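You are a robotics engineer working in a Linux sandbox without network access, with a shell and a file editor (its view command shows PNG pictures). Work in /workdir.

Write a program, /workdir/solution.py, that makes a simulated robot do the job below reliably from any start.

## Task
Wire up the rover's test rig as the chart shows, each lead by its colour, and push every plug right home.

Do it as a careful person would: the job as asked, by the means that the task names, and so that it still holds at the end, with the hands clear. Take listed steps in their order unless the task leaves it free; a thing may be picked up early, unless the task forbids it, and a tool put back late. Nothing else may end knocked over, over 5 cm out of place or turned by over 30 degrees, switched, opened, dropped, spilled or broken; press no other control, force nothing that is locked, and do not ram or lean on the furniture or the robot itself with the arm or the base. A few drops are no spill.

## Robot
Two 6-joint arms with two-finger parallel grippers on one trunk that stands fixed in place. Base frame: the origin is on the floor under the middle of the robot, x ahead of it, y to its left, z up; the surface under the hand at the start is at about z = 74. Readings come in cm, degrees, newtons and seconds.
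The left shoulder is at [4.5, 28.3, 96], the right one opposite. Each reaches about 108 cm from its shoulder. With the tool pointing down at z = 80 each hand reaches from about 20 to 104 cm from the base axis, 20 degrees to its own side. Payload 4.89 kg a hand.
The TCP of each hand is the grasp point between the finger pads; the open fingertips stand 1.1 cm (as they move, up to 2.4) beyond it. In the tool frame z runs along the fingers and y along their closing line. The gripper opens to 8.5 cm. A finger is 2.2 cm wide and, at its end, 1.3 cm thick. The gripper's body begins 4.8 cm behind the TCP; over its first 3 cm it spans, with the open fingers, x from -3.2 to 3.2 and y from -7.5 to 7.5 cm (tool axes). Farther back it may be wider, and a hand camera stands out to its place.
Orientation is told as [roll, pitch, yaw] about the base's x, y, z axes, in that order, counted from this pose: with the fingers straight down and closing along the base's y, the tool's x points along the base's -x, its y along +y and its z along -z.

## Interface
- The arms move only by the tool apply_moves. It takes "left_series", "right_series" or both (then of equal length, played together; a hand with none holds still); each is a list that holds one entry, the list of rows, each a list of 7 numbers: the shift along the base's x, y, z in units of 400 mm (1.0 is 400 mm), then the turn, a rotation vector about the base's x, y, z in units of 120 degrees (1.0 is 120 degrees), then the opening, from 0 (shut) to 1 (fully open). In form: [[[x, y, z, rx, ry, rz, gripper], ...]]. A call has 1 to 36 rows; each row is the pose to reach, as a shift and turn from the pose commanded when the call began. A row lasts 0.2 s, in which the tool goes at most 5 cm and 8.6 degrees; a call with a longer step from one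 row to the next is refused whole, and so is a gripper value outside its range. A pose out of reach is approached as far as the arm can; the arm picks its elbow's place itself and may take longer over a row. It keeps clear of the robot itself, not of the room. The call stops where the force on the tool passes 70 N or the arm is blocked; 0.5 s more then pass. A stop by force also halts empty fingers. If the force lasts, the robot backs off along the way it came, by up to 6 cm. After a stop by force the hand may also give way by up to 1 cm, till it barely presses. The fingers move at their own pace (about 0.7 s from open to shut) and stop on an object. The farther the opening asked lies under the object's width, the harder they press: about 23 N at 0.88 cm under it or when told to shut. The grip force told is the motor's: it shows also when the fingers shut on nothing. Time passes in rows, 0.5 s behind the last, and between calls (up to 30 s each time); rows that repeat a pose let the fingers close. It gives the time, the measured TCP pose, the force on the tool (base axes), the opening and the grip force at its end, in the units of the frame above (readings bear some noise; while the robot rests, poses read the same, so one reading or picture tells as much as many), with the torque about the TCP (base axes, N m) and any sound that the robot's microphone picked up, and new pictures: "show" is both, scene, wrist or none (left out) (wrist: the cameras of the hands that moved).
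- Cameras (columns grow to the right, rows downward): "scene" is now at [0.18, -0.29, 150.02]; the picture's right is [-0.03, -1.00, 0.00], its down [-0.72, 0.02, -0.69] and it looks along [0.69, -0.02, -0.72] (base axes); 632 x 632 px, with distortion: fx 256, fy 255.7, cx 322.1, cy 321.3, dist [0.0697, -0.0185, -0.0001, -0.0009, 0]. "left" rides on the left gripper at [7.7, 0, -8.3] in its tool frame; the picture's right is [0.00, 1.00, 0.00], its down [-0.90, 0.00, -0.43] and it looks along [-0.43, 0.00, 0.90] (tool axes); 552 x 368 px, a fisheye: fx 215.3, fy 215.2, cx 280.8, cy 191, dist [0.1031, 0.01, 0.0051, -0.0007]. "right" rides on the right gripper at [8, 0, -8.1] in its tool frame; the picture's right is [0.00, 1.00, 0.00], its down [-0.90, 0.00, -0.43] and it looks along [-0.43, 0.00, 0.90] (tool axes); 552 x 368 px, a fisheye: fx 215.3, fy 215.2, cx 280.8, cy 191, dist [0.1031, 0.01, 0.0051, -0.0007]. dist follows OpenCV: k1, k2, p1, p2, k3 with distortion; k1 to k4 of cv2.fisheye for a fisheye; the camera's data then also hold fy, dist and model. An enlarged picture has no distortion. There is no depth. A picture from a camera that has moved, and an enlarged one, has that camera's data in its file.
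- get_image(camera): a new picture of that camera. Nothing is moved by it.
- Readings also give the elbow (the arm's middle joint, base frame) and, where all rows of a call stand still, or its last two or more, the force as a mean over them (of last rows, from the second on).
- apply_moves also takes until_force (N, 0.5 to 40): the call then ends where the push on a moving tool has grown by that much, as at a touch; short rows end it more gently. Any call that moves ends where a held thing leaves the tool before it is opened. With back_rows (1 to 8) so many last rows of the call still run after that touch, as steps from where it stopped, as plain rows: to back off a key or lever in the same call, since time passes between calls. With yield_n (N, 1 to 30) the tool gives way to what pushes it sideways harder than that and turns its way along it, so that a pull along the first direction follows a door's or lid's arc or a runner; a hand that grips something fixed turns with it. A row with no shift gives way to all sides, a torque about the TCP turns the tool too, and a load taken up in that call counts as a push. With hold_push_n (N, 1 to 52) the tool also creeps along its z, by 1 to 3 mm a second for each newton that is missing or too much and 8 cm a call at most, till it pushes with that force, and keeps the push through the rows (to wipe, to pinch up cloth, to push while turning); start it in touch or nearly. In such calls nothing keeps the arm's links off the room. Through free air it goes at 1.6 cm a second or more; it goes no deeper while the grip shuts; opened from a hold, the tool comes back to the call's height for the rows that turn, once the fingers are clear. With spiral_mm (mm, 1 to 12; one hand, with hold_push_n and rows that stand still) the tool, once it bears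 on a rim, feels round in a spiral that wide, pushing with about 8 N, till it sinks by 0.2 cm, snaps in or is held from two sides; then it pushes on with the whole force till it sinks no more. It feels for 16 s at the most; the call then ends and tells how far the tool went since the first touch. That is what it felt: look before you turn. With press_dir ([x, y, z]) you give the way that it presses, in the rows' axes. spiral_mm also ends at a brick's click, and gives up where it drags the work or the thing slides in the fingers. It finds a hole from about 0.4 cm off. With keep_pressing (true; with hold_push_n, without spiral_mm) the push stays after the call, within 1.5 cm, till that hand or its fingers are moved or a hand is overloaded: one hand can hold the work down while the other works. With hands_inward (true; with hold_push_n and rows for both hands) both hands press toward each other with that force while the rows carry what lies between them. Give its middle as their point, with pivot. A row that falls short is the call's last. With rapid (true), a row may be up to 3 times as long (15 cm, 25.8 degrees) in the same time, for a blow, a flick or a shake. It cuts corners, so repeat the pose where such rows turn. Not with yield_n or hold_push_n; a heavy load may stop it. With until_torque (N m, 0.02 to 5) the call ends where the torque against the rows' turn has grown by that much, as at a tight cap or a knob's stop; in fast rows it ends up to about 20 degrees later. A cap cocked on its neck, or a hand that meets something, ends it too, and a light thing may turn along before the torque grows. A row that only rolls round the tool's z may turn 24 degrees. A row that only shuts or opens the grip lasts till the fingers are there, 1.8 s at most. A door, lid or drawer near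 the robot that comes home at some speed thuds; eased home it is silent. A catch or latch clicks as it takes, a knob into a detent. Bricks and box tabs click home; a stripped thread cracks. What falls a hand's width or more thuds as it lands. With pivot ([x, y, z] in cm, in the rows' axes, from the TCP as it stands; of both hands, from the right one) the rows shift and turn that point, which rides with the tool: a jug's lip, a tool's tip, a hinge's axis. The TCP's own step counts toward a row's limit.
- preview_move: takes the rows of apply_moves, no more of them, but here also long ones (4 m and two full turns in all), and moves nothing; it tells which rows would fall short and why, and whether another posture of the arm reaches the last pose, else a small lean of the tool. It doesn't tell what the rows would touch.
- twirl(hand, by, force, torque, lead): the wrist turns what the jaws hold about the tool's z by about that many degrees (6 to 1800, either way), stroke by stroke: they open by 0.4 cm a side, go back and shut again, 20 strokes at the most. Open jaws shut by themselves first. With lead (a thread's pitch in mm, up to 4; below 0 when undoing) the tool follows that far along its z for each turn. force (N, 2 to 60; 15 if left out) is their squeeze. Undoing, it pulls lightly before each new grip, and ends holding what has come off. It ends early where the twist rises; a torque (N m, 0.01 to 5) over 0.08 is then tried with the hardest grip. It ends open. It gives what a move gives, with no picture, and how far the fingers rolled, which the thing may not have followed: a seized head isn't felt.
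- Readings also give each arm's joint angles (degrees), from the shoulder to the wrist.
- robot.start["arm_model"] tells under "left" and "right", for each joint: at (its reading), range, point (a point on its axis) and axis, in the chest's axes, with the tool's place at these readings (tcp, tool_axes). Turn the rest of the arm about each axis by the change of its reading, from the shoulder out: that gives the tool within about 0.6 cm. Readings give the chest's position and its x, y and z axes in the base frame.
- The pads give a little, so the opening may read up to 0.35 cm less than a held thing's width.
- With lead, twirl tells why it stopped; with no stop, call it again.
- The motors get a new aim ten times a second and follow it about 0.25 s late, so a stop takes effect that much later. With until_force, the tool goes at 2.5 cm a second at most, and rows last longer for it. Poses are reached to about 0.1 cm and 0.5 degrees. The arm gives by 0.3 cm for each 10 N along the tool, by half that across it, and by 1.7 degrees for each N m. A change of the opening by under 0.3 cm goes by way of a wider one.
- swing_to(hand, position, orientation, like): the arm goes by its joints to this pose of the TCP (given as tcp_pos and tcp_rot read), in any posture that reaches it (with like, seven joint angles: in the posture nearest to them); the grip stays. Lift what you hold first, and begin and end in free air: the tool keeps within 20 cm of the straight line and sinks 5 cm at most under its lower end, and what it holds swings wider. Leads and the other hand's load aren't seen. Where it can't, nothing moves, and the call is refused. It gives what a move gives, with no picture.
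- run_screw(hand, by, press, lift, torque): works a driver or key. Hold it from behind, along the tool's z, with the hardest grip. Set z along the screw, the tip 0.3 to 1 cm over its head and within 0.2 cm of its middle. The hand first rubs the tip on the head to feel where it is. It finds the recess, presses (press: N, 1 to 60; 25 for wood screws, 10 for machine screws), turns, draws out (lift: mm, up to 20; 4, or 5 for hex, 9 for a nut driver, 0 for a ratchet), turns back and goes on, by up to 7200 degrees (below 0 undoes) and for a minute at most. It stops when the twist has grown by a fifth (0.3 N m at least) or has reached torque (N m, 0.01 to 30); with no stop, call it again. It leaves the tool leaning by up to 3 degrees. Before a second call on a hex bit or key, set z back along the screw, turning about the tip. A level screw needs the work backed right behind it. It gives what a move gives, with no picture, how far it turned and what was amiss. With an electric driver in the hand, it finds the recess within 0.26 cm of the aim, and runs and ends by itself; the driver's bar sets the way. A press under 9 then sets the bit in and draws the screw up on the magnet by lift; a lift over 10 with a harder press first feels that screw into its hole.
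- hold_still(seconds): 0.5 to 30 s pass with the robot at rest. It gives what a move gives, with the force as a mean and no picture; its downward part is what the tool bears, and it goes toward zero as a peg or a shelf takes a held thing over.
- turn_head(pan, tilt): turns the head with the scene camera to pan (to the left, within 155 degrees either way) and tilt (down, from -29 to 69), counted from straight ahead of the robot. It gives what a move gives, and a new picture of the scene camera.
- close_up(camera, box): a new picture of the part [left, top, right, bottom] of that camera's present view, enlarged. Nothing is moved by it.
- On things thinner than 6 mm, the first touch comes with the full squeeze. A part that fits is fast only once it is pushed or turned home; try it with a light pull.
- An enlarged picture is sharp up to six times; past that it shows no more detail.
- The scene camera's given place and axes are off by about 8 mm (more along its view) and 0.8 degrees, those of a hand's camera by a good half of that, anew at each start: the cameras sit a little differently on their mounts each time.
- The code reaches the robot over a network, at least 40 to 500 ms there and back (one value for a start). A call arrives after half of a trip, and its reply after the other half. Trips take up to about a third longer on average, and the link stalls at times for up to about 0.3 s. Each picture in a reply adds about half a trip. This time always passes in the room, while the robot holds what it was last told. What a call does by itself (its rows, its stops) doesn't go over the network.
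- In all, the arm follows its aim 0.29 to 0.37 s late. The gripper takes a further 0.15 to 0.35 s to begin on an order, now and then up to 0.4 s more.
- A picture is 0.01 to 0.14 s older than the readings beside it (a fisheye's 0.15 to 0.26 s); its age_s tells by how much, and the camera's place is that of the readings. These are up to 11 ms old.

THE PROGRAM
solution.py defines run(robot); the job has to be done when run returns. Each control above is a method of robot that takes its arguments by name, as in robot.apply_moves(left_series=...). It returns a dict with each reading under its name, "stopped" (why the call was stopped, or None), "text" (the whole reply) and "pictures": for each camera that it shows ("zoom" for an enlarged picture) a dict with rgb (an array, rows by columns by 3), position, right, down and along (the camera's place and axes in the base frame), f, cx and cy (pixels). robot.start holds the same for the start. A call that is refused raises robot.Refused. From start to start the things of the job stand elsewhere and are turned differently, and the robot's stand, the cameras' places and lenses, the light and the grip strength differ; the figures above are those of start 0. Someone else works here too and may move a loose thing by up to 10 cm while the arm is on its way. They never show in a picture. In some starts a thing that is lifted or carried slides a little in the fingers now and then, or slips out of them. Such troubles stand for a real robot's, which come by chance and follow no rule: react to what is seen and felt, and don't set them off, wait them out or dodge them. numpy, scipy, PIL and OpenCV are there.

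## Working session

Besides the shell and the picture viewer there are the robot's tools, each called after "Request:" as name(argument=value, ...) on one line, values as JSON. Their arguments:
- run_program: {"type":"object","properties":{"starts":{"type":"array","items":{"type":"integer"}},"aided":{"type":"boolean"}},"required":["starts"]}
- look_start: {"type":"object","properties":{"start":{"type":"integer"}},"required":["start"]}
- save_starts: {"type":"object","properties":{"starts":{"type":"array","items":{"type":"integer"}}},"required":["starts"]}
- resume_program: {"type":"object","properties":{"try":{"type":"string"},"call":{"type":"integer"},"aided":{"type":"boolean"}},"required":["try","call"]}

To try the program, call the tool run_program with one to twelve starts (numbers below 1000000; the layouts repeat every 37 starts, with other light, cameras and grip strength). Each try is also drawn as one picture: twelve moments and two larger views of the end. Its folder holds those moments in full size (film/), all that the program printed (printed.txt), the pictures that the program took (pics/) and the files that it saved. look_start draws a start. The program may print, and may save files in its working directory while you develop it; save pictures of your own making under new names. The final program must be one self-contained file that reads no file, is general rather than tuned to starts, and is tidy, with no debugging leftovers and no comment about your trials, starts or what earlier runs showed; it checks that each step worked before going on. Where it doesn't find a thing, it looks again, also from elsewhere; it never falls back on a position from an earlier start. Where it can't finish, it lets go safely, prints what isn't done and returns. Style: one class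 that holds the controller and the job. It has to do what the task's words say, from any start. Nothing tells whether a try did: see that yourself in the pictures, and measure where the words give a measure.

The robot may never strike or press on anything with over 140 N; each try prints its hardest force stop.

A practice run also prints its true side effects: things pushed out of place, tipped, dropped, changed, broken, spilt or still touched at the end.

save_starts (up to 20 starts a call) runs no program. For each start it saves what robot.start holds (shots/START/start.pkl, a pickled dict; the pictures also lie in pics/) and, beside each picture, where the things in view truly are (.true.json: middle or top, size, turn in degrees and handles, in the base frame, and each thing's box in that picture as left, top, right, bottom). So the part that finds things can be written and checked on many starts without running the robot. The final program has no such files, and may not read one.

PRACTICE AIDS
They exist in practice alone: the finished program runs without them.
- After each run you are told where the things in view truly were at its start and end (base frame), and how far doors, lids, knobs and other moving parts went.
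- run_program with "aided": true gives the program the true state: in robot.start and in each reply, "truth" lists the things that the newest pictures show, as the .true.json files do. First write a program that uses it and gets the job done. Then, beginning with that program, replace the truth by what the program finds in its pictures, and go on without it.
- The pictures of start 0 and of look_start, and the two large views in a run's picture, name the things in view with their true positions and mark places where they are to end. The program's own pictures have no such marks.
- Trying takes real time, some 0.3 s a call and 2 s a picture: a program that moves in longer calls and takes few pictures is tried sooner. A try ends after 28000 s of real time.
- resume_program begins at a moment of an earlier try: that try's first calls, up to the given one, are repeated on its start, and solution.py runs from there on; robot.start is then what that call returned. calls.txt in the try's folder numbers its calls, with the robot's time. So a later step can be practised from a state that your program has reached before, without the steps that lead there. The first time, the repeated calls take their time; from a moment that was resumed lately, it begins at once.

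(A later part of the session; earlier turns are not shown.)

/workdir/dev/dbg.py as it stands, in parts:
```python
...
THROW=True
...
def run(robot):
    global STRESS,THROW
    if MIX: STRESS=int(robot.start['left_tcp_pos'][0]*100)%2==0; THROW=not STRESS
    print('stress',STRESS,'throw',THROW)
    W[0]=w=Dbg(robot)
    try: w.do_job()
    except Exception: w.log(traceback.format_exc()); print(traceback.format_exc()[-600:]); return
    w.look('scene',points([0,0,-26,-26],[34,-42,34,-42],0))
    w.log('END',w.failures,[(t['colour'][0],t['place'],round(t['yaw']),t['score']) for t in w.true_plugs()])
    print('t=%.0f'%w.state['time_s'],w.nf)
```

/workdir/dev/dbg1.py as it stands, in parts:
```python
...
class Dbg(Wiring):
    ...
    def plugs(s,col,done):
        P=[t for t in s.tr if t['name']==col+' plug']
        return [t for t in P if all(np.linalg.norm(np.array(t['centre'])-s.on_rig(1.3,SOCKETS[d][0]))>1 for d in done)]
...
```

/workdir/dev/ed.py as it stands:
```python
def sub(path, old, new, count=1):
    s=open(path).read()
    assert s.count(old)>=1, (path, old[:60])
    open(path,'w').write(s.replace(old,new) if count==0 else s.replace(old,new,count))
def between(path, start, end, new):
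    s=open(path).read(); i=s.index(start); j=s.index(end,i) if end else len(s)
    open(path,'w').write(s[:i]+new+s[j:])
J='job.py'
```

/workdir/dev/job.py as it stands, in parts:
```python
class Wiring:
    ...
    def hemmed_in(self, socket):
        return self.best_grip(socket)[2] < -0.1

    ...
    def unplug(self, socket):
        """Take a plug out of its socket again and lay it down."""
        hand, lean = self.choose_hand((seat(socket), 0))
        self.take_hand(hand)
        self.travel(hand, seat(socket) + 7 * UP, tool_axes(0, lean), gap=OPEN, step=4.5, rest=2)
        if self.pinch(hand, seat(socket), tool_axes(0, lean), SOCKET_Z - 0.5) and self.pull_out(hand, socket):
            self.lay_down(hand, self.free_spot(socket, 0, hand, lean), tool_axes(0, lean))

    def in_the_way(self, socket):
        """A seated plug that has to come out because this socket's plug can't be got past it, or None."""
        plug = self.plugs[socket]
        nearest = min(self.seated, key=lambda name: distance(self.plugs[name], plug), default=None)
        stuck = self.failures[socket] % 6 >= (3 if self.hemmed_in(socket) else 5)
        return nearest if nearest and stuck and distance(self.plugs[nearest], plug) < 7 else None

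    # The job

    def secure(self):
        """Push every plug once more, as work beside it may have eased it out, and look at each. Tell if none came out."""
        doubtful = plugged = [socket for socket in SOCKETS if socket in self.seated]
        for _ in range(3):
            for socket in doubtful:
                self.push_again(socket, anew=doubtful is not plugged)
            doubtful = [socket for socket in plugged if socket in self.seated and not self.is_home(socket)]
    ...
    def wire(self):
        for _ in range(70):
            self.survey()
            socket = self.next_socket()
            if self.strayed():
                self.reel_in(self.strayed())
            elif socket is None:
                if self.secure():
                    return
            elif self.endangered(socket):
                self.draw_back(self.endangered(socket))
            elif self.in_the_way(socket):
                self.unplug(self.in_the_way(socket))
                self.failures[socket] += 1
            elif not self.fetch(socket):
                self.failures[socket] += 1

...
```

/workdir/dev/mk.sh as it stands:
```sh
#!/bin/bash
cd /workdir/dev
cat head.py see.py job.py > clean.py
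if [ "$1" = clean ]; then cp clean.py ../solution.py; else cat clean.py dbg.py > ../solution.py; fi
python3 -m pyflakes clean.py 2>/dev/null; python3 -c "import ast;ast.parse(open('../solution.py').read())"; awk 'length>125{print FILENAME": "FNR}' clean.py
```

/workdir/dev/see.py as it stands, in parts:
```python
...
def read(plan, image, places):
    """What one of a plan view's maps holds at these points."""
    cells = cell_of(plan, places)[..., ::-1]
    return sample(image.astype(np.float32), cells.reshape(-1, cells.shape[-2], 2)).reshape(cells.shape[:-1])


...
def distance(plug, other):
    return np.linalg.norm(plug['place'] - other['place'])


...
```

View /workdir/dev/o.png

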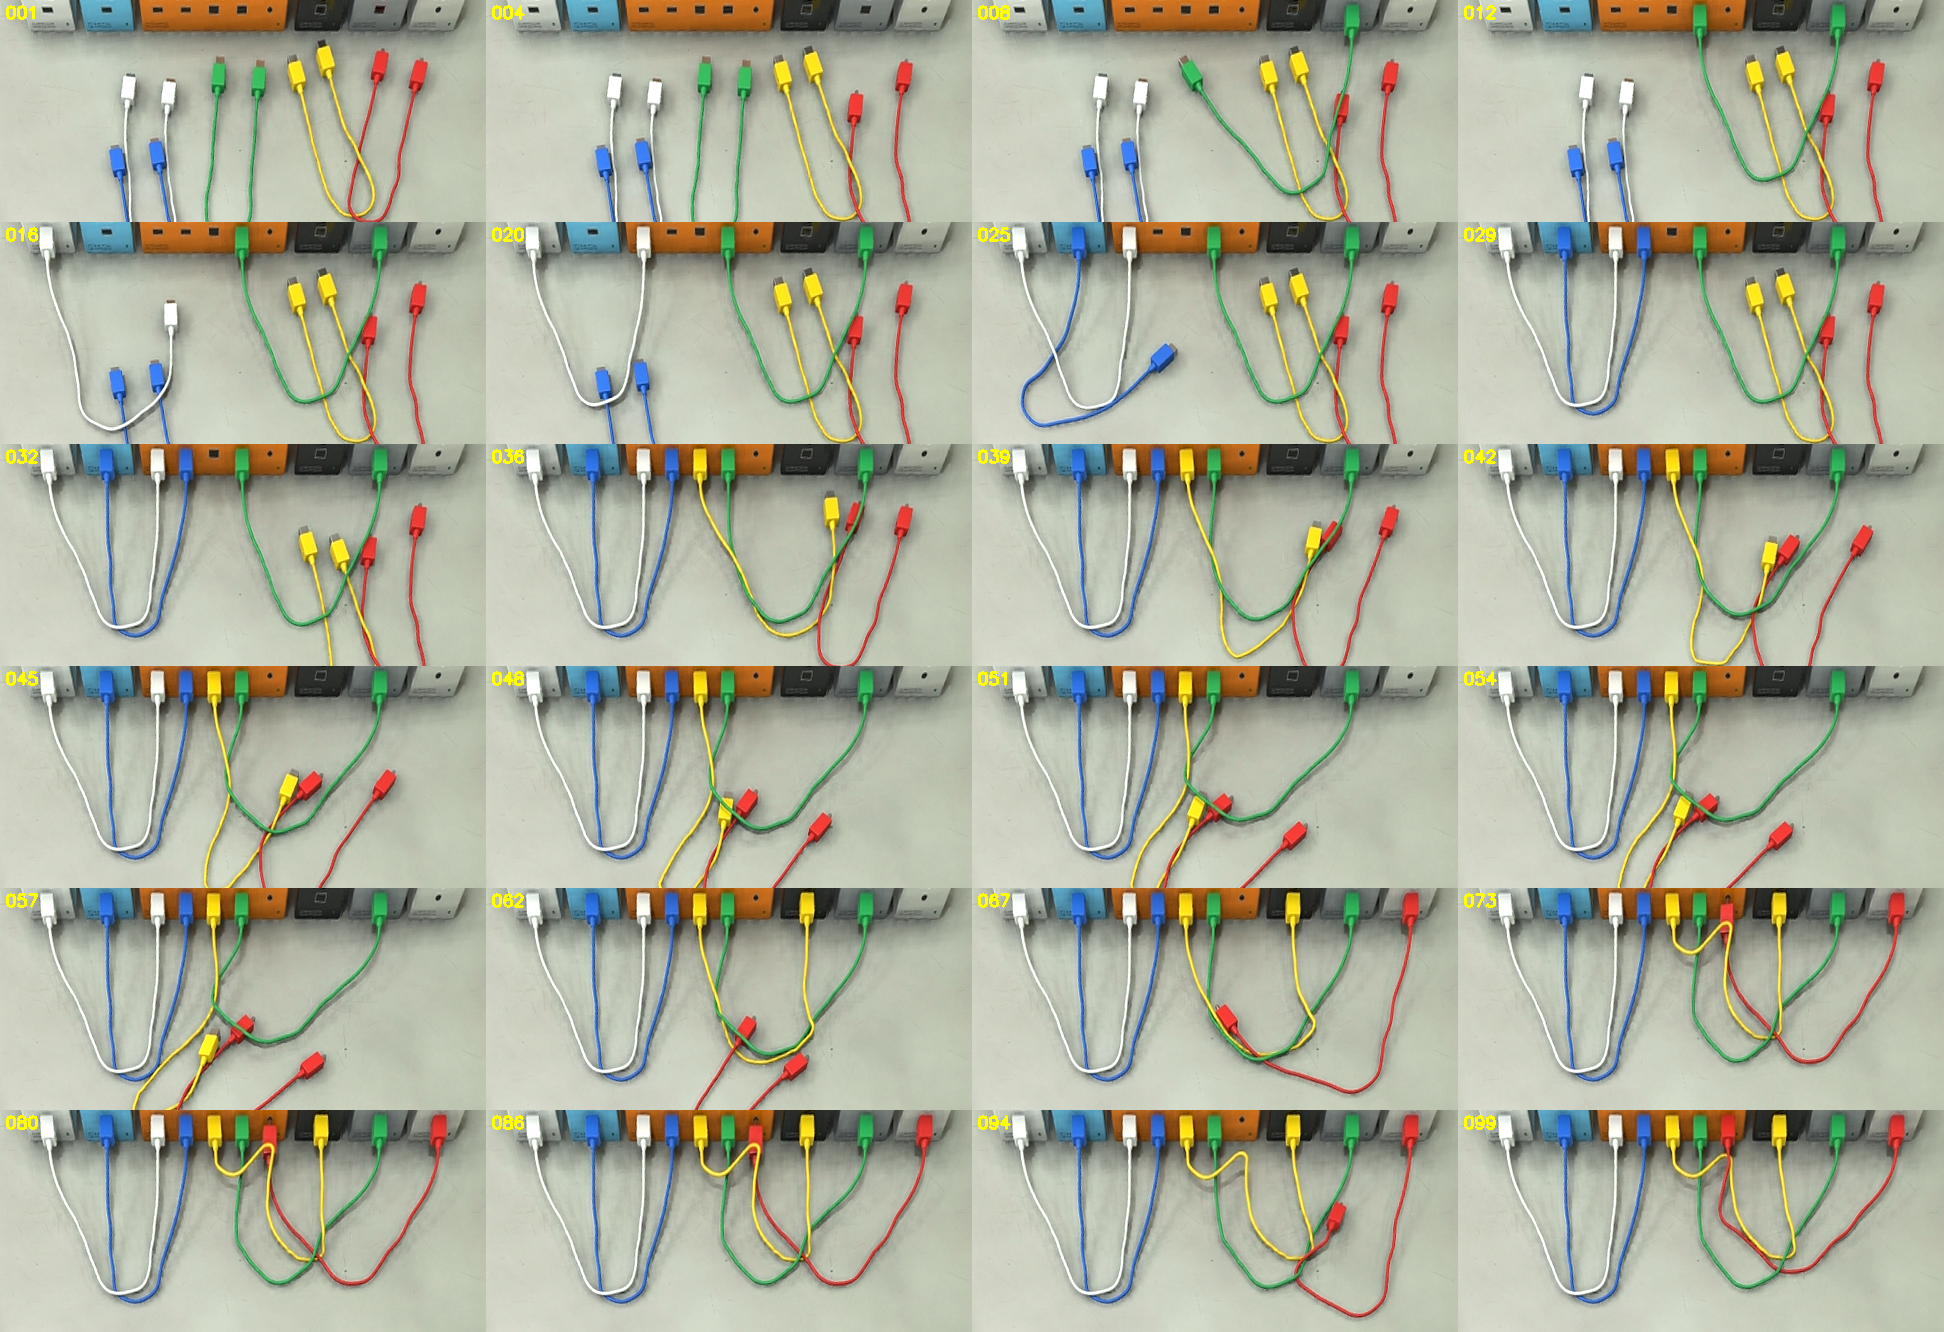

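```bash
cd /workdir/dev && python3 - <<'E'
exec(open('ed.py').read())
between(J,"    def in_the_way(","    # The job",'''    def in_the_way(self, socket):
        """Another plug that has to make way because this socket's plug can't be got past it, or None."""
        tries, hemmed = self.failures[socket], self.hemmed_in(socket)
        away = {name: distance(plug, self.plugs[socket]) for name, plug in self.plugs.items() if name != socket}
        for name in sorted(away, key=away.get):
            if name in self.seated and away[name] < 7 and tries % 6 >= (3 if hemmed else 5):
                return name
            if name not in self.seated and away[name] < 3.6 and hemmed and tries % 2:
                return name
        return None

''')
sub(J,'''                self.unplug(self.in_the_way(socket))
''','''                other = self.in_the_way(socket)
                (self.unplug if other in self.seated else self.draw_back)(other)
''')
sub('dbg.py',"    print('stress'","    if any(t['name']=='blue plug' and abs(t['centre'][0]-65.7)+abs(t['centre'][1]-15)<.3 for t in robot.start.get('truth') or []): THROW=False\n    print('stress'")
E
./mk.sh
```

```text
(no output)
```

Request:
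run_program(starts=[113,111,123,121,125,87,124,161], aided=true)

```text
start 113: the program ran to its end; ended at 1072 s after 490 calls; force stops 0; side effects: none; picture: runs/025_start113/film.png
truly, at the start (base frame, cm): white lead middle [60.7, 11.8, 74.3]; white plug middle [73.4, 11.4, 74.6], turned -105.0 degrees; white plug middle [72.0, 5.9, 74.6], turned -105.0 degrees; blue lead middle [56.9, 19.9, 74.3]; blue plug middle [69.1, 23.6, 74.6], turned -86.0 degrees; blue plug middle [69.5, 18.0, 74.6], turned -86.0 degrees; yellow lead middle [59.5, -15.7, 74.3]; yellow plug middle [71.4, -13.6, 74.6], turned -80.0 degrees; yellow plug middle [72.4, -19.1, 74.6], turned -80.0 degrees; green lead middle [57.5, 0.1, 74.3]; green plug middle [70.1, -3.0, 74.6], turned -116.0 degrees; green plug middle [67.6, -8.0, 74.6], turned -116.0 degrees; red lead middle [55.1, -27.9, 74.3]; red plug middle [65.3, -20.1, 74.7], turned -66.0 degrees; red plug middle [67.7, -25.2, 74.6], turned -65.0 degrees
truly, at the end (base frame, cm): white lead middle [66.3, 14.6, 75.2]; white plug middle [77.9, 24.0, 76.8], turned -90.0 degrees; white plug middle [77.9, 9.1, 76.8], turned -90.0 degrees; blue lead middle [65.8, 11.6, 75.4]; blue plug middle [77.9, 16.0, 76.8], turned -90.0 degrees; blue plug middle [77.9, 5.3, 76.8], turned -90.0 degrees; yellow lead middle [76.1, -9.6, 76.6]; yellow plug middle [78.1, 1.5, 76.8], turned -90.0 degrees; yellow plug middle [78.2, -13.0, 76.8], turned 90.0 degrees; green lead middle [66.3, -11.6, 75.2]; green plug middle [78.1, -2.3, 76.8], turned -90.0 degrees; green plug middle [78.1, -21.0, 76.8], turned -90.0 degrees; red lead middle [66.8, -17.5, 75.4]; red plug middle [78.0, -6.1, 76.7], turned -90.0 degrees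; red plug middle [78.0, -29.0, 76.8], turned -90.0 degrees
stress False throw True
All ten plugs are home.
t=1072 ['RADIO unit']

start 111: the program ran to its end; ended at 1054 s after 518 calls; force stops 0; side effects: none; picture: runs/025_start111/film.png
truly, at the start (base frame, cm): white lead middle [64.0, 4.8, 74.3]; white plug middle [75.2, 10.8, 74.6], turned -75.0 degrees; white plug middle [76.7, 5.4, 74.6], turned -75.0 degrees; blue lead middle [58.8, 17.6, 74.3]; blue plug middle [70.7, 22.2, 74.6], turned -82.0 degrees; blue plug middle [71.5, 16.6, 74.6], turned -82.0 degrees; yellow lead middle [62.9, -18.2, 74.3]; yellow plug middle [74.4, -12.3, 74.6], turned -76.0 degrees; yellow plug middle [75.8, -17.8, 74.6], turned -76.0 degrees; green lead middle [63.9, -5.0, 74.3]; green plug middle [75.9, -0.1, 74.6], turned -81.0 degrees; green plug middle [76.9, -5.7, 74.6], turned -81.0 degrees; red lead middle [64.9, -31.2, 74.3]; red plug middle [75.4, -24.0, 74.6], turned -68.0 degrees; red plug middle [77.5, -29.2, 74.6], turned -68.0 degrees
truly, at the end (base frame, cm): white lead middle [79.5, 10.8, 75.8]; white plug middle [82.9, 24.0, 76.8], turned -90.0 degrees; white plug middle [82.9, 9.1, 76.9], turned 90.0 degrees; blue lead middle [70.7, 10.2, 75.4]; blue plug middle [82.9, 16.0, 76.8], turned -90.0 degrees; blue plug middle [82.9, 5.3, 76.8], turned -90.0 degrees; yellow lead middle [71.2, -6.8, 75.3]; yellow plug middle [83.1, 1.5, 76.8], turned -90.0 degrees; yellow plug middle [83.1, -13.0, 76.8], turned -90.0 degrees; green lead middle [71.5, -10.3, 75.4]; green plug middle [83.1, -2.3, 76.8], turned -90.0 degrees; green plug middle [83.2, -21.0, 76.8], turned -90.0 degrees; red lead middle [71.8, -17.5, 75.4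]; red plug middle [83.0, -6.1, 76.8], turned -90.0 degrees; red plug middle [83.0, -29.0, 76.8], turned -90.0 degrees
stress False throw True
All ten plugs are home.
t=1053 ['GPS']

start 123: the program ran to its end; ended at 2228 s after 912 calls; force stops 0; side effects: none; picture: runs/025_start123/film.png
truly, at the start (base frame, cm): white lead middle [57.0, -2.4, 74.3]; white plug middle [66.4, 6.5, 74.6], turned -59.0 degrees; white plug middle [68.8, 1.4, 74.6], turned -61.0 degrees; blue lead middle [54.5, 19.6, 74.3]; blue plug middle [67.2, 20.1, 74.6], turned -100.0 degrees; blue plug middle [66.2, 14.6, 74.6], turned -100.0 degrees; yellow lead middle [56.8, -23.6, 74.4]; yellow plug middle [67.1, -15.8, 74.6], turned -68.0 degrees; yellow plug middle [69.3, -20.8, 74.6], turned -70.0 degrees; green lead middle [60.1, -9.5, 74.4]; green plug middle [72.0, -4.0, 74.6], turned -73.0 degrees; green plug middle [72.8, -9.5, 74.6], turned -80.0 degrees; red lead middle [56.3, -27.5, 74.5]; red plug middle [69.1, -28.4, 74.6], turned -106.0 degrees; red plug middle [67.3, -33.8, 74.6], turned -102.0 degrees
truly, at the end (base frame, cm): white lead middle [66.2, 9.7, 75.3]; white plug middle [78.0, 19.0, 76.8], turned -90.0 degrees; white plug middle [77.9, 4.1, 76.8], turned -90.0 degrees; blue lead middle [65.8, 6.7, 75.4]; blue plug middle [77.9, 11.0, 76.8], turned -90.0 degrees; blue plug middle [77.9, 0.3, 76.8], turned -90.0 degrees; yellow lead middle [69.8, -10.4, 76.6]; yellow plug middle [78.1, -3.5, 76.8], turned -90.0 degrees; yellow plug middle [78.1, -18.0, 76.8], turned -90.0 degrees; green lead middle [74.8, -15.6, 75.7]; green plug middle [78.1, -7.3, 76.8], turned 90.0 degrees; green plug middle [78.1, -26.0, 76.8], turned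 -89.0 degrees; red lead middle [74.7, -18.1, 76.5]; red plug middle [78.0, -11.1, 76.8], turned -90.0 degrees; red plug middle [78.0, -34.0, 76.8], turned -90.0 degrees
stress False throw True
All ten plugs are home.
t=2227 ['DRIVE', 'RADIO', 'RADIO unit', 'RADIO unit', 'RADIO unit', '12 V unit', 'POWER', 'POWER', 'POWER', 'POWER', 'POWER', 'POWER', 'POWER', 'POWER', 'POWER']

start 121: the program ran to its end; ended at 2192 s after 950 calls; force stops 0; side effects: none; picture: runs/025_start121/film.png
truly, at the start (base frame, cm): white lead middle [68.9, -4.4, 74.3]; white plug middle [79.8, 2.1, 74.6], turned -72.0 degrees; white plug middle [81.6, -3.2, 74.6], turned -72.0 degrees; blue lead middle [68.9, 17.5, 74.3]; blue plug middle [81.5, 19.2, 74.6], turned -95.0 degrees; blue plug middle [81.0, 13.7, 74.6], turned -95.0 degrees; yellow lead middle [60.9, -12.2, 74.3]; yellow plug middle [73.8, -13.2, 74.6], turned -107.0 degrees; yellow plug middle [72.1, -18.6, 74.7], turned -107.0 degrees; green lead middle [72.7, -18.5, 74.3]; green plug middle [85.2, -15.1, 74.6], turned -87.0 degrees; green plug middle [85.4, -20.7, 74.6], turned -87.0 degrees; red lead middle [59.8, -30.7, 74.2]; red plug middle [71.4, -25.3, 74.6], turned -77.0 degrees; red plug middle [72.6, -30.7, 74.6], turned -77.0 degrees
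truly, at the end (base frame, cm): white lead middle [76.1, 5.4, 75.2]; white plug middle [87.9, 14.0, 76.8], turned -90.0 degrees; white plug middle [87.9, -0.9, 76.8], turned -90.0 degrees; blue lead middle [75.9, 2.3, 75.5]; blue plug middle [87.9, 6.0, 76.8], turned -90.0 degrees; blue plug middle [87.9, -4.7, 76.8], turned -90.0 degrees; yellow lead middle [76.0, -15.7, 75.4]; yellow plug middle [88.1, -8.5, 76.8], turned -90.0 degrees; yellow plug middle [88.1, -23.0, 76.8], turned -90.0 degrees; green lead middle [78.8, -19.9, 75.4]; green plug middle [73.5, -26.0, 74.7], turned 41.0 degrees; green plug middle [88.1, -31.0, 76.8], turned -90.0 degrees; red lead middle [76.8, -27.5, 75.5]; red plug middle [88.0, -16.1, 76.8], turned -90.0 degrees; red plug middle [88.0, -39.0, 76.8], turned -90.0 degrees
stress False throw True
Not done: green lead in DRIVE
t=2192 ['DRIVE', 'DRIVE', 'DRIVE', 'DRIVE', 'DRIVE', 'DRIVE', 'DRIVE', 'DRIVE', 'DRIVE', 'DRIVE', 'DRIVE', 'RADIO unit']

start 125: the program ran to its end; ended at 1134 s after 496 calls; force stops 0; side effects: none; picture: runs/025_start125/film.png
truly, at the start (base frame, cm): white lead middle [64.7, 19.7, 74.3]; white plug middle [77.2, 21.7, 74.6], turned -94.0 degrees; white plug middle [76.9, 16.1, 74.6], turned -94.0 degrees; blue lead middle [66.5, 36.8, 74.3]; blue plug middle [78.6, 32.8, 74.6], turned -121.0 degrees; blue plug middle [75.7, 28.0, 74.6], turned -121.0 degrees; yellow lead middle [63.0, -7.1, 74.3]; yellow plug middle [74.2, -0.7, 74.6], turned -73.0 degrees; yellow plug middle [75.9, -6.0, 74.6], turned -73.0 degrees; green lead middle [68.4, 4.8, 74.3]; green plug middle [80.4, 9.5, 74.6], turned -81.0 degrees; green plug middle [81.3, 4.0, 74.6], turned -81.0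 degrees; red lead middle [70.6, -23.6, 74.3]; red plug middle [81.8, -17.4, 74.6], turned -74.0 degrees; red plug middle [83.4, -22.8, 74.6], turned -74.0 degrees
truly, at the end (base frame, cm): white lead middle [76.5, 24.0, 75.2]; white plug middle [87.9, 34.0, 76.7], turned -90.0 degrees; white plug middle [87.9, 19.1, 76.8], turned -90.0 degrees; blue lead middle [75.8, 21.6, 75.4]; blue plug middle [87.9, 26.0, 76.8], turned -90.0 degrees; blue plug middle [87.9, 15.3, 76.8], turned -90.0 degrees; yellow lead middle [76.3, 2.5, 75.4]; yellow plug middle [88.1, 11.5, 76.8], turned -90.0 degrees; yellow plug middle [88.2, -3.0, 76.8], turned -90.0 degrees; green lead middle [76.4, -0.5, 75.3]; green plug middle [88.1, 7.7, 76.8], turned -90.0 degrees; green plug middle [88.2, -10.9, 76.8], turned -90.0 degrees; red lead middle [76.8, -7.4, 75.5]; red plug middle [88.0, 3.9, 76.8], turned -90.0 degrees; red plug middle [88.0, -19.0, 76.8], turned -90.0 degrees
stress False throw True
All ten plugs are home.
t=1134 ['RADIO unit', 'RADIO unit']

start 87: the program ran to its end; ended at 1567 s after 638 calls; force stops 0; side effects: none; picture: runs/025_start87/film.png
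truly, at the start (base frame, cm): white lead middle [62.9, 10.7, 74.3]; white plug middle [75.6, 13.4, 74.6], turned -97.0 degrees; white plug middle [74.9, 7.8, 74.6], turned -97.0 degrees; blue lead middle [53.9, 10.2, 74.2]; blue plug middle [65.7, 15.0, 74.6], turned -80.0 degrees; blue plug middle [66.6, 9.5, 74.6], turned -80.0 degrees; yellow lead middle [66.9, -15.9, 74.4]; yellow plug middle [77.8, -10.0, 74.6], turned -75.0 degrees; yellow plug middle [79.9, -14.0, 74.6], turned -74.0 degrees; green lead middle [64.7, -0.8, 74.3]; green plug middle [77.6, 0.9, 74.6], turned -95.0 degrees; green plug middle [77.1, -4.7, 74.6], turned -95.0 degrees; red lead middle [66.3, -21.5, 74.3]; red plug middle [79.1, -21.6, 74.6], turned -102.0 degrees; red plug middle [77.8, -27.0, 74.6], turned -103.0 degrees
truly, at the end (base frame, cm): white lead middle [71.0, 15.6, 75.4]; white plug middle [82.9, 24.0, 76.8], turned -90.0 degrees; white plug middle [82.9, 9.1, 76.8], turned -90.0 degrees; blue lead middle [70.8, 11.6, 75.3]; blue plug middle [82.9, 16.0, 76.8], turned -90.0 degrees; blue plug middle [82.9, 5.3, 76.8], turned -90.0 degrees; yellow lead middle [71.4, -7.9, 75.4]; yellow plug middle [83.1, 1.5, 76.8], turned -90.0 degrees; yellow plug middle [83.1, -13.0, 76.8], turned -90.0 degrees; green lead middle [71.5, -10.4, 75.3]; green plug middle [83.1, -2.3, 76.8], turned -90.0 degrees; green plug middle [83.1, -21.0, 76.8], turned -90.0 degrees; red lead middle [71.8, -17.4, 75.5]; red plug middle [83.0, -6.1, 76.9], turned -90.0 degrees; red plug middle [83.0, -29.0, 76.8], turned -90.0 degrees
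stress False throw False
All ten plugs are home.
t=1566 ['RADIO unit', 'RADIO unit', 'RADIO unit', 'RADIO unit', 'RADIO unit']

start 124: the program ran to its end; ended at 1892 s after 748 calls; force stops 0; side effects: none; picture: runs/025_start124/film.png
truly, at the start (base frame, cm): white lead middle [62.9, 10.7, 74.3]; white plug middle [75.6, 13.4, 74.6], turned -97.0 degrees; white plug middle [74.9, 7.8, 74.6], turned -97.0 degrees; blue lead middle [53.9, 10.2, 74.2]; blue plug middle [65.7, 15.0, 74.6], turned -80.0 degrees; blue plug middle [66.6, 9.5, 74.6], turned -80.0 degrees; yellow lead middle [66.9, -15.9, 74.4]; yellow plug middle [77.8, -10.0, 74.6], turned -75.0 degrees; yellow plug middle [79.9, -14.0, 74.6], turned -74.0 degrees; green lead middle [64.7, -0.8, 74.3]; green plug middle [77.6, 0.9, 74.6], turned -95.0 degrees; green plug middle [77.1, -4.7, 74.6], turned -95.0 degrees; red lead middle [66.3, -21.5, 74.3]; red plug middle [79.1, -21.6, 74.6], turned -102.0 degrees; red plug middle [77.8, -27.0, 74.6], turned -103.0 degrees
truly, at the end (base frame, cm): white lead middle [71.0, 15.6, 75.4]; white plug middle [82.9, 24.0, 76.8], turned -90.0 degrees; white plug middle [83.0, 9.1, 76.8], turned -90.0 degrees; blue lead middle [70.8, 11.6, 75.3]; blue plug middle [82.9, 16.0, 76.8], turned -90.0 degrees; blue plug middle [82.9, 5.3, 76.8], turned -90.0 degrees; yellow lead middle [68.6, -5.8, 76.8]; yellow plug middle [83.1, 1.5, 76.8], turned -90.0 degrees; yellow plug middle [68.0, -16.5, 74.7], turned -14.0 degrees; green lead middle [71.7, -9.9, 75.1]; green plug middle [83.1, -2.3, 76.8], turned -90.0 degrees; green plug middle [83.1, -21.0, 76.8], turned -90.0 degrees; red lead middle [68.4, -19.5, 78.7];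 red plug middle [69.6, -13.7, 75.9], turned -123.0 degrees; red plug middle [83.0, -29.0, 76.8], turned -90.0 degrees
stress False throw False
Not done: red lead in POWER, yellow lead in RADIO unit
t=1891 ['RADIO unit', 'RADIO unit', 'RADIO unit', 'RADIO unit', 'RADIO unit', 'RADIO unit', 'POWER', 'POWER', 'POWER', 'POWER', 'POWER', 'POWER', 'POWER', 'POWER', 'POWER', 'POWER']

start 161: the program ran to its end; ended at 1360 s after 577 calls; force stops 0; side effects: none; picture: runs/025_start161/film.png
truly, at the start (base frame, cm): white lead middle [62.9, 10.7, 74.3]; white plug middle [75.6, 13.4, 74.6], turned -97.0 degrees; white plug middle [74.9, 7.8, 74.6], turned -97.0 degrees; blue lead middle [53.9, 10.2, 74.2]; blue plug middle [65.7, 15.0, 74.6], turned -80.0 degrees; blue plug middle [66.6, 9.5, 74.6], turned -80.0 degrees; yellow lead middle [66.9, -15.9, 74.4]; yellow plug middle [77.8, -10.0, 74.6], turned -75.0 degrees; yellow plug middle [79.9, -14.0, 74.6], turned -74.0 degrees; green lead middle [64.7, -0.8, 74.3]; green plug middle [77.6, 0.9, 74.6], turned -95.0 degrees; green plug middle [77.1, -4.7, 74.6], turned -95.0 degrees; red lead middle [66.3, -21.5, 74.3]; red plug middle [79.1, -21.6, 74.6], turned -102.0 degrees; red plug middle [77.8, -27.0, 74.6], turned -103.0 degrees
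truly, at the end (base frame, cm): white lead middle [71.0, 15.6, 75.5]; white plug middle [82.9, 24.0, 76.8], turned -90.0 degrees; white plug middle [83.0, 9.1, 76.8], turned -90.0 degrees; blue lead middle [70.8, 11.6, 75.4]; blue plug middle [82.9, 16.0, 76.8], turned -90.0 degrees; blue plug middle [82.9, 5.3, 76.8], turned -90.0 degrees; yellow lead middle [72.0, -8.8, 75.4]; yellow plug middle [83.1, 1.5, 76.8], turned -90.0 degrees; yellow plug middle [83.1, -13.0, 76.8], turned -90.0 degrees; green lead middle [71.3, -11.6, 75.3]; green plug middle [83.1, -2.3, 76.8], turned -90.0 degrees; green plug middle [83.2, -21.0, 76.8], turned -90.0 degrees; red lead middle [71.9, -17.3, 75.4]; red plug middle [83.0, -6.1, 76.8], turned -90.0 degrees; red plug middle [83.0, -29.0, 76.8], turned -90.0 degrees
stress False throw False
All ten plugs are home.
t=1360 ['RADIO unit', 'RADIO unit', 'RADIO unit', 'RADIO unit']
```

```bash
cd /workdir/dev; for f in head see job dbg; do cp $f.py ${f}_v9.py; done; wc -l head.py see.py job.py dbg.py; python3 acts.py 025_start124
```

```text
  122 head.py
  324 see.py
  714 job.py
  127 dbg.py
 1287 total
1 DRAW_BACK POWER hov{} grip [-0.12 0. 0. ] -12.62 2.00 TOW pT0.22 tow=None
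4 (DRIVER unit) g[-7.5 -6.25] y-6 s0.83 {risk:0.00 room:1.23} hov{} grip [-0.12 0. 0. ] -5.66 1.27 pT1.79 HOME
8 (DRIVE) g[-6.62 -0.75] y33 s0.82 {risk:0.00 room:2.99} hov{} grip [-0.12 -0. 0. ] 30.85 3.13 pT1.78 <F6.00 STOP> HOME
12 (GPS unit) w[-8.75 11.88] y-9 s0.75 {risk:0.01 room:2.05} hov{} grip [-0.12 -0. 0. ] -7.06 2.03 pT1.80 HOME
16 (GPS) w[-9.38 6.12] y3 s0.77 {risk:0.00 room:5.05} hov{} grip [-0.12 0. 0. ] 0.30 5.06 pT1.79 HOME
20 (CAMERA unit) b[-18.75 13.5 ] y9 s0.85 {risk:0.00 room:1.86} hov{white:[0. 0.91]} grip [-0.12 -0. 0. ] 9.58 1.96 way [0. 0. 0.] brush=T pT1.79 HOME
25 (CAM) b[-12.75 2.12] y-45 s0.89 {risk:0.00 room:6.40} hov{} grip [-0.12 -0. 0. ] -46.48 6.48 pT1.79 <F8.51 STOP> HOME
29 DRAW_BACK RADIO unit hov{yellow:[0. 0.38]} grip [-0.12 -0. 0. ] 18.30 0.70 TOW pT0.22 tow=None
32 (RADIO) y[-9.88 -13.12] y15 s0.82 {risk:0.28 room:1.46} hov{} grip [-0.12 0. 0. ] 15.00 1.56 pT1.77 HOME
36 (RADIO unit) y[-5.38 -20.25] y-3 s0.77 {risk:0.00 room:-0.96} hov{red:[0. 3.55] green:[0. 4.96] white:[0. 0.24]} hem grip [-0.12 0. 0. ] -3.27 -0.99 TOW pT0.33 tow=None
39 DRAW_BACK POWER hov{yellow:[0.03 0.18] green:[2.01 0. ] white:[0. 0.11]} hem grip [-0.12 -0.2 0. ] -50.74 -0.85 TOW pT0.24 tow=None
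42 (RADIO unit) y[-11.62 -17.5 ] y0 s0.66 {risk:0.00 room:-0.95} hov{red:[0. 1.27] green:[0. 3.52] white:[0. 0.16]} hem grip [-0.12 -0. 0. ] 0.90 -0.98 TOW pT0.31 tow=None
45 DRAW_BACK POWER hov{yellow:[0.01 0.13] green:[0.64 1.53] white:[0. 0.15]} hem grip [-0.12 -0. 0. ] -54.77 -0.81 TOW pT0.24 tow=None
48 (RADIO unit) y[-14.25 -15.12] y-12 s0.72 {risk:0.00 room:-0.83} hov{red:[0. 0.33] green:[0. 4.46]} hem grip [-0.12 0.2 0. ] -14.10 -0.72 TOW pT0.34 tow=None
51 DRAW_BACK POWER hov{yellow:[0. 0.2] green:[0. 3.66] white:[0. 0.11]} hem grip [-0.12 -0.2 0. ] -41.44 -0.72 TOW pT0.22 tow=None
54 (RADIO unit) y[-18. -10.25] y15 s0.73 {risk:0.00 room:-0.74} hov{red:[0. 0.21] green:[0. 2.8]} hem grip [-0.12 -0. 0. ] 15.14 -0.73 TOW pT0.33 tow=None
57 DRAW_BACK POWER hov{yellow:[0.03 1.12] green:[0.62 1.94]} hem grip [-0.12 0. 0. ] -48.91 -1.00 TOW pT0.25 tow=None
60 (RADIO unit) y[-21. -9.5] y12 s0.79 {risk:0.00 room:-0.54} hov{red:[0. 0.15] green:[0.02 3.96]} hem grip [-0.12 0.2 0. ] 10.65 -0.54 TOW pT0.33 tow=None
63 DRAW_BACK POWER hov{yellow:[0. 0.55] green:[0. 2.75]} hem grip [-0.12 0. 0. ] -41.94 -1.03 TOW pT0.18 tow=None
66 (RADIO unit) y[-21.12 -13.38] y-12 s0.78 {risk:0.00 room:-0.55} hov{red:[0. 0.11] green:[0. 2.77]} hem grip [-0.12 0.2 0. ] -12.41 -0.56 TOW pT0.31 tow=None
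69 DRAW_BACK POWER hov{yellow:[0. 0.28] white:[0. 0.19]} hem grip [-0.12 -0. 0. ] -61.31 -1.00 TOW pT0.15 tow=None
72 (12 V unit) r[-22.62 -18.62] y-15 s0.85 {risk:0.00 room:0.45} hov{} grip [-0.12 -0. 0. ] -12.84 0.38 pT1.80 HOME
76 (POWER) r[-22.75 -13.75] y-51 s0.80 {risk:0.00 room:-1.03} hov{yellow:[0. 0.21]} hem grip [-0.12 -0. 0. ] -54.11 -1.10 TOW pT0.21 tow=None
79 DRAW_BACK RADIO unit hov{red:[0. 0.13]} hem grip [-0.12 -0. 0. ] -27.02 -0.83 TOW pT0.34 tow=None
82 (POWER) r[-21.38 -15.75] y-51 s0.81 {risk:0.00 room:-1.05} hov{yellow:[0. 0.28]} hem grip [-0.12 0. 0. ] -52.06 -1.05 TOW pT0.23 tow=None
85 DRAW_BACK RADIO unit hov{green:[0. 1.31]} hem grip [-0.12 -0. 0. ] -2.42 -0.63 TOW pT0.29 tow=None
88 (POWER) r[-20.25 -17.25] y-45 s0.81 {risk:0.00 room:-1.07} hov{yellow:[0. 0.24]} hem grip [-0.12 0. 0. ] -46.58 -1.06 TOW pT0.24 tow=None
91 (POWER) r[-22.5 -23.62] y-147 s0.78 {risk:0.00 room:1.96} hov{} grip [-0.12 0. 0. ] -132.00 1.39 pT1.30 TOPPLE left 7 POWER spot [-12. -14.]
93 (POWER) r[-13.12 -15.5 ] y-93 s0.72 {risk:0.00 room:0.24} hov{yellow:[0.02 1.17] green:[0.16 2.47] white:[0. 0.24]} hem grip [-0.9 0. 0. ] -91.00 -0.64 TOW pT0.00 tow=None
97 (POWER) r[-13.12 -15.5 ] y-96 s0.72 {risk:0.00 room:0.37} hov{yellow:[0. 1.1] green:[0.1 2.49] white:[0. 0.17]} hem grip [-0.9 0. 0. ] -91.00 -0.64 TOW pT0.00 tow=None
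101 (POWER) r[-13.12 -15.5 ] y-96 s0.71 {risk:0.00 room:0.37} hov{yellow:[0.01 1.07] green:[0.1 2.46] white:[0. 0.18]} hem grip [-0.9 0. 0. ] -91.00 -0.64 TOW pT0.01 tow=None
105 (POWER) r[-13.12 -15.5 ] y-96 s0.71 {risk:0.00 room:0.37} hov{yellow:[0. 1.07] green:[0.1 2.54] white:[0. 0.29]} hem grip [-0.9 0. 0. ] -91.00 -0.64 TOW pT0.00 tow=None
109 (POWER) r[-13.12 -15.5 ] y-93 s0.72 {risk:0.00 room:0.24} hov{yellow:[0. 1.26] green:[0.16 2.25] white:[0. 0.11]} hem grip [-0.9 0. 0. ] -91.00 -0.70 TOW pT0.00 tow=None
113 (POWER) r[-13.12 -15.5 ] y-96 s0.71 {risk:0.00 room:0.37} hov{yellow:[0.01 1.15] green:[0.15 2.36] white:[0. 0.3]} hem grip [-0.9 0. 0. ] -91.00 -0.64 TOW pT0.01 tow=None
117 pT1.83 pT1.80 pT1.78 pT1.82 pT1.81 pT1.80 pT1.78 pT1.80
```

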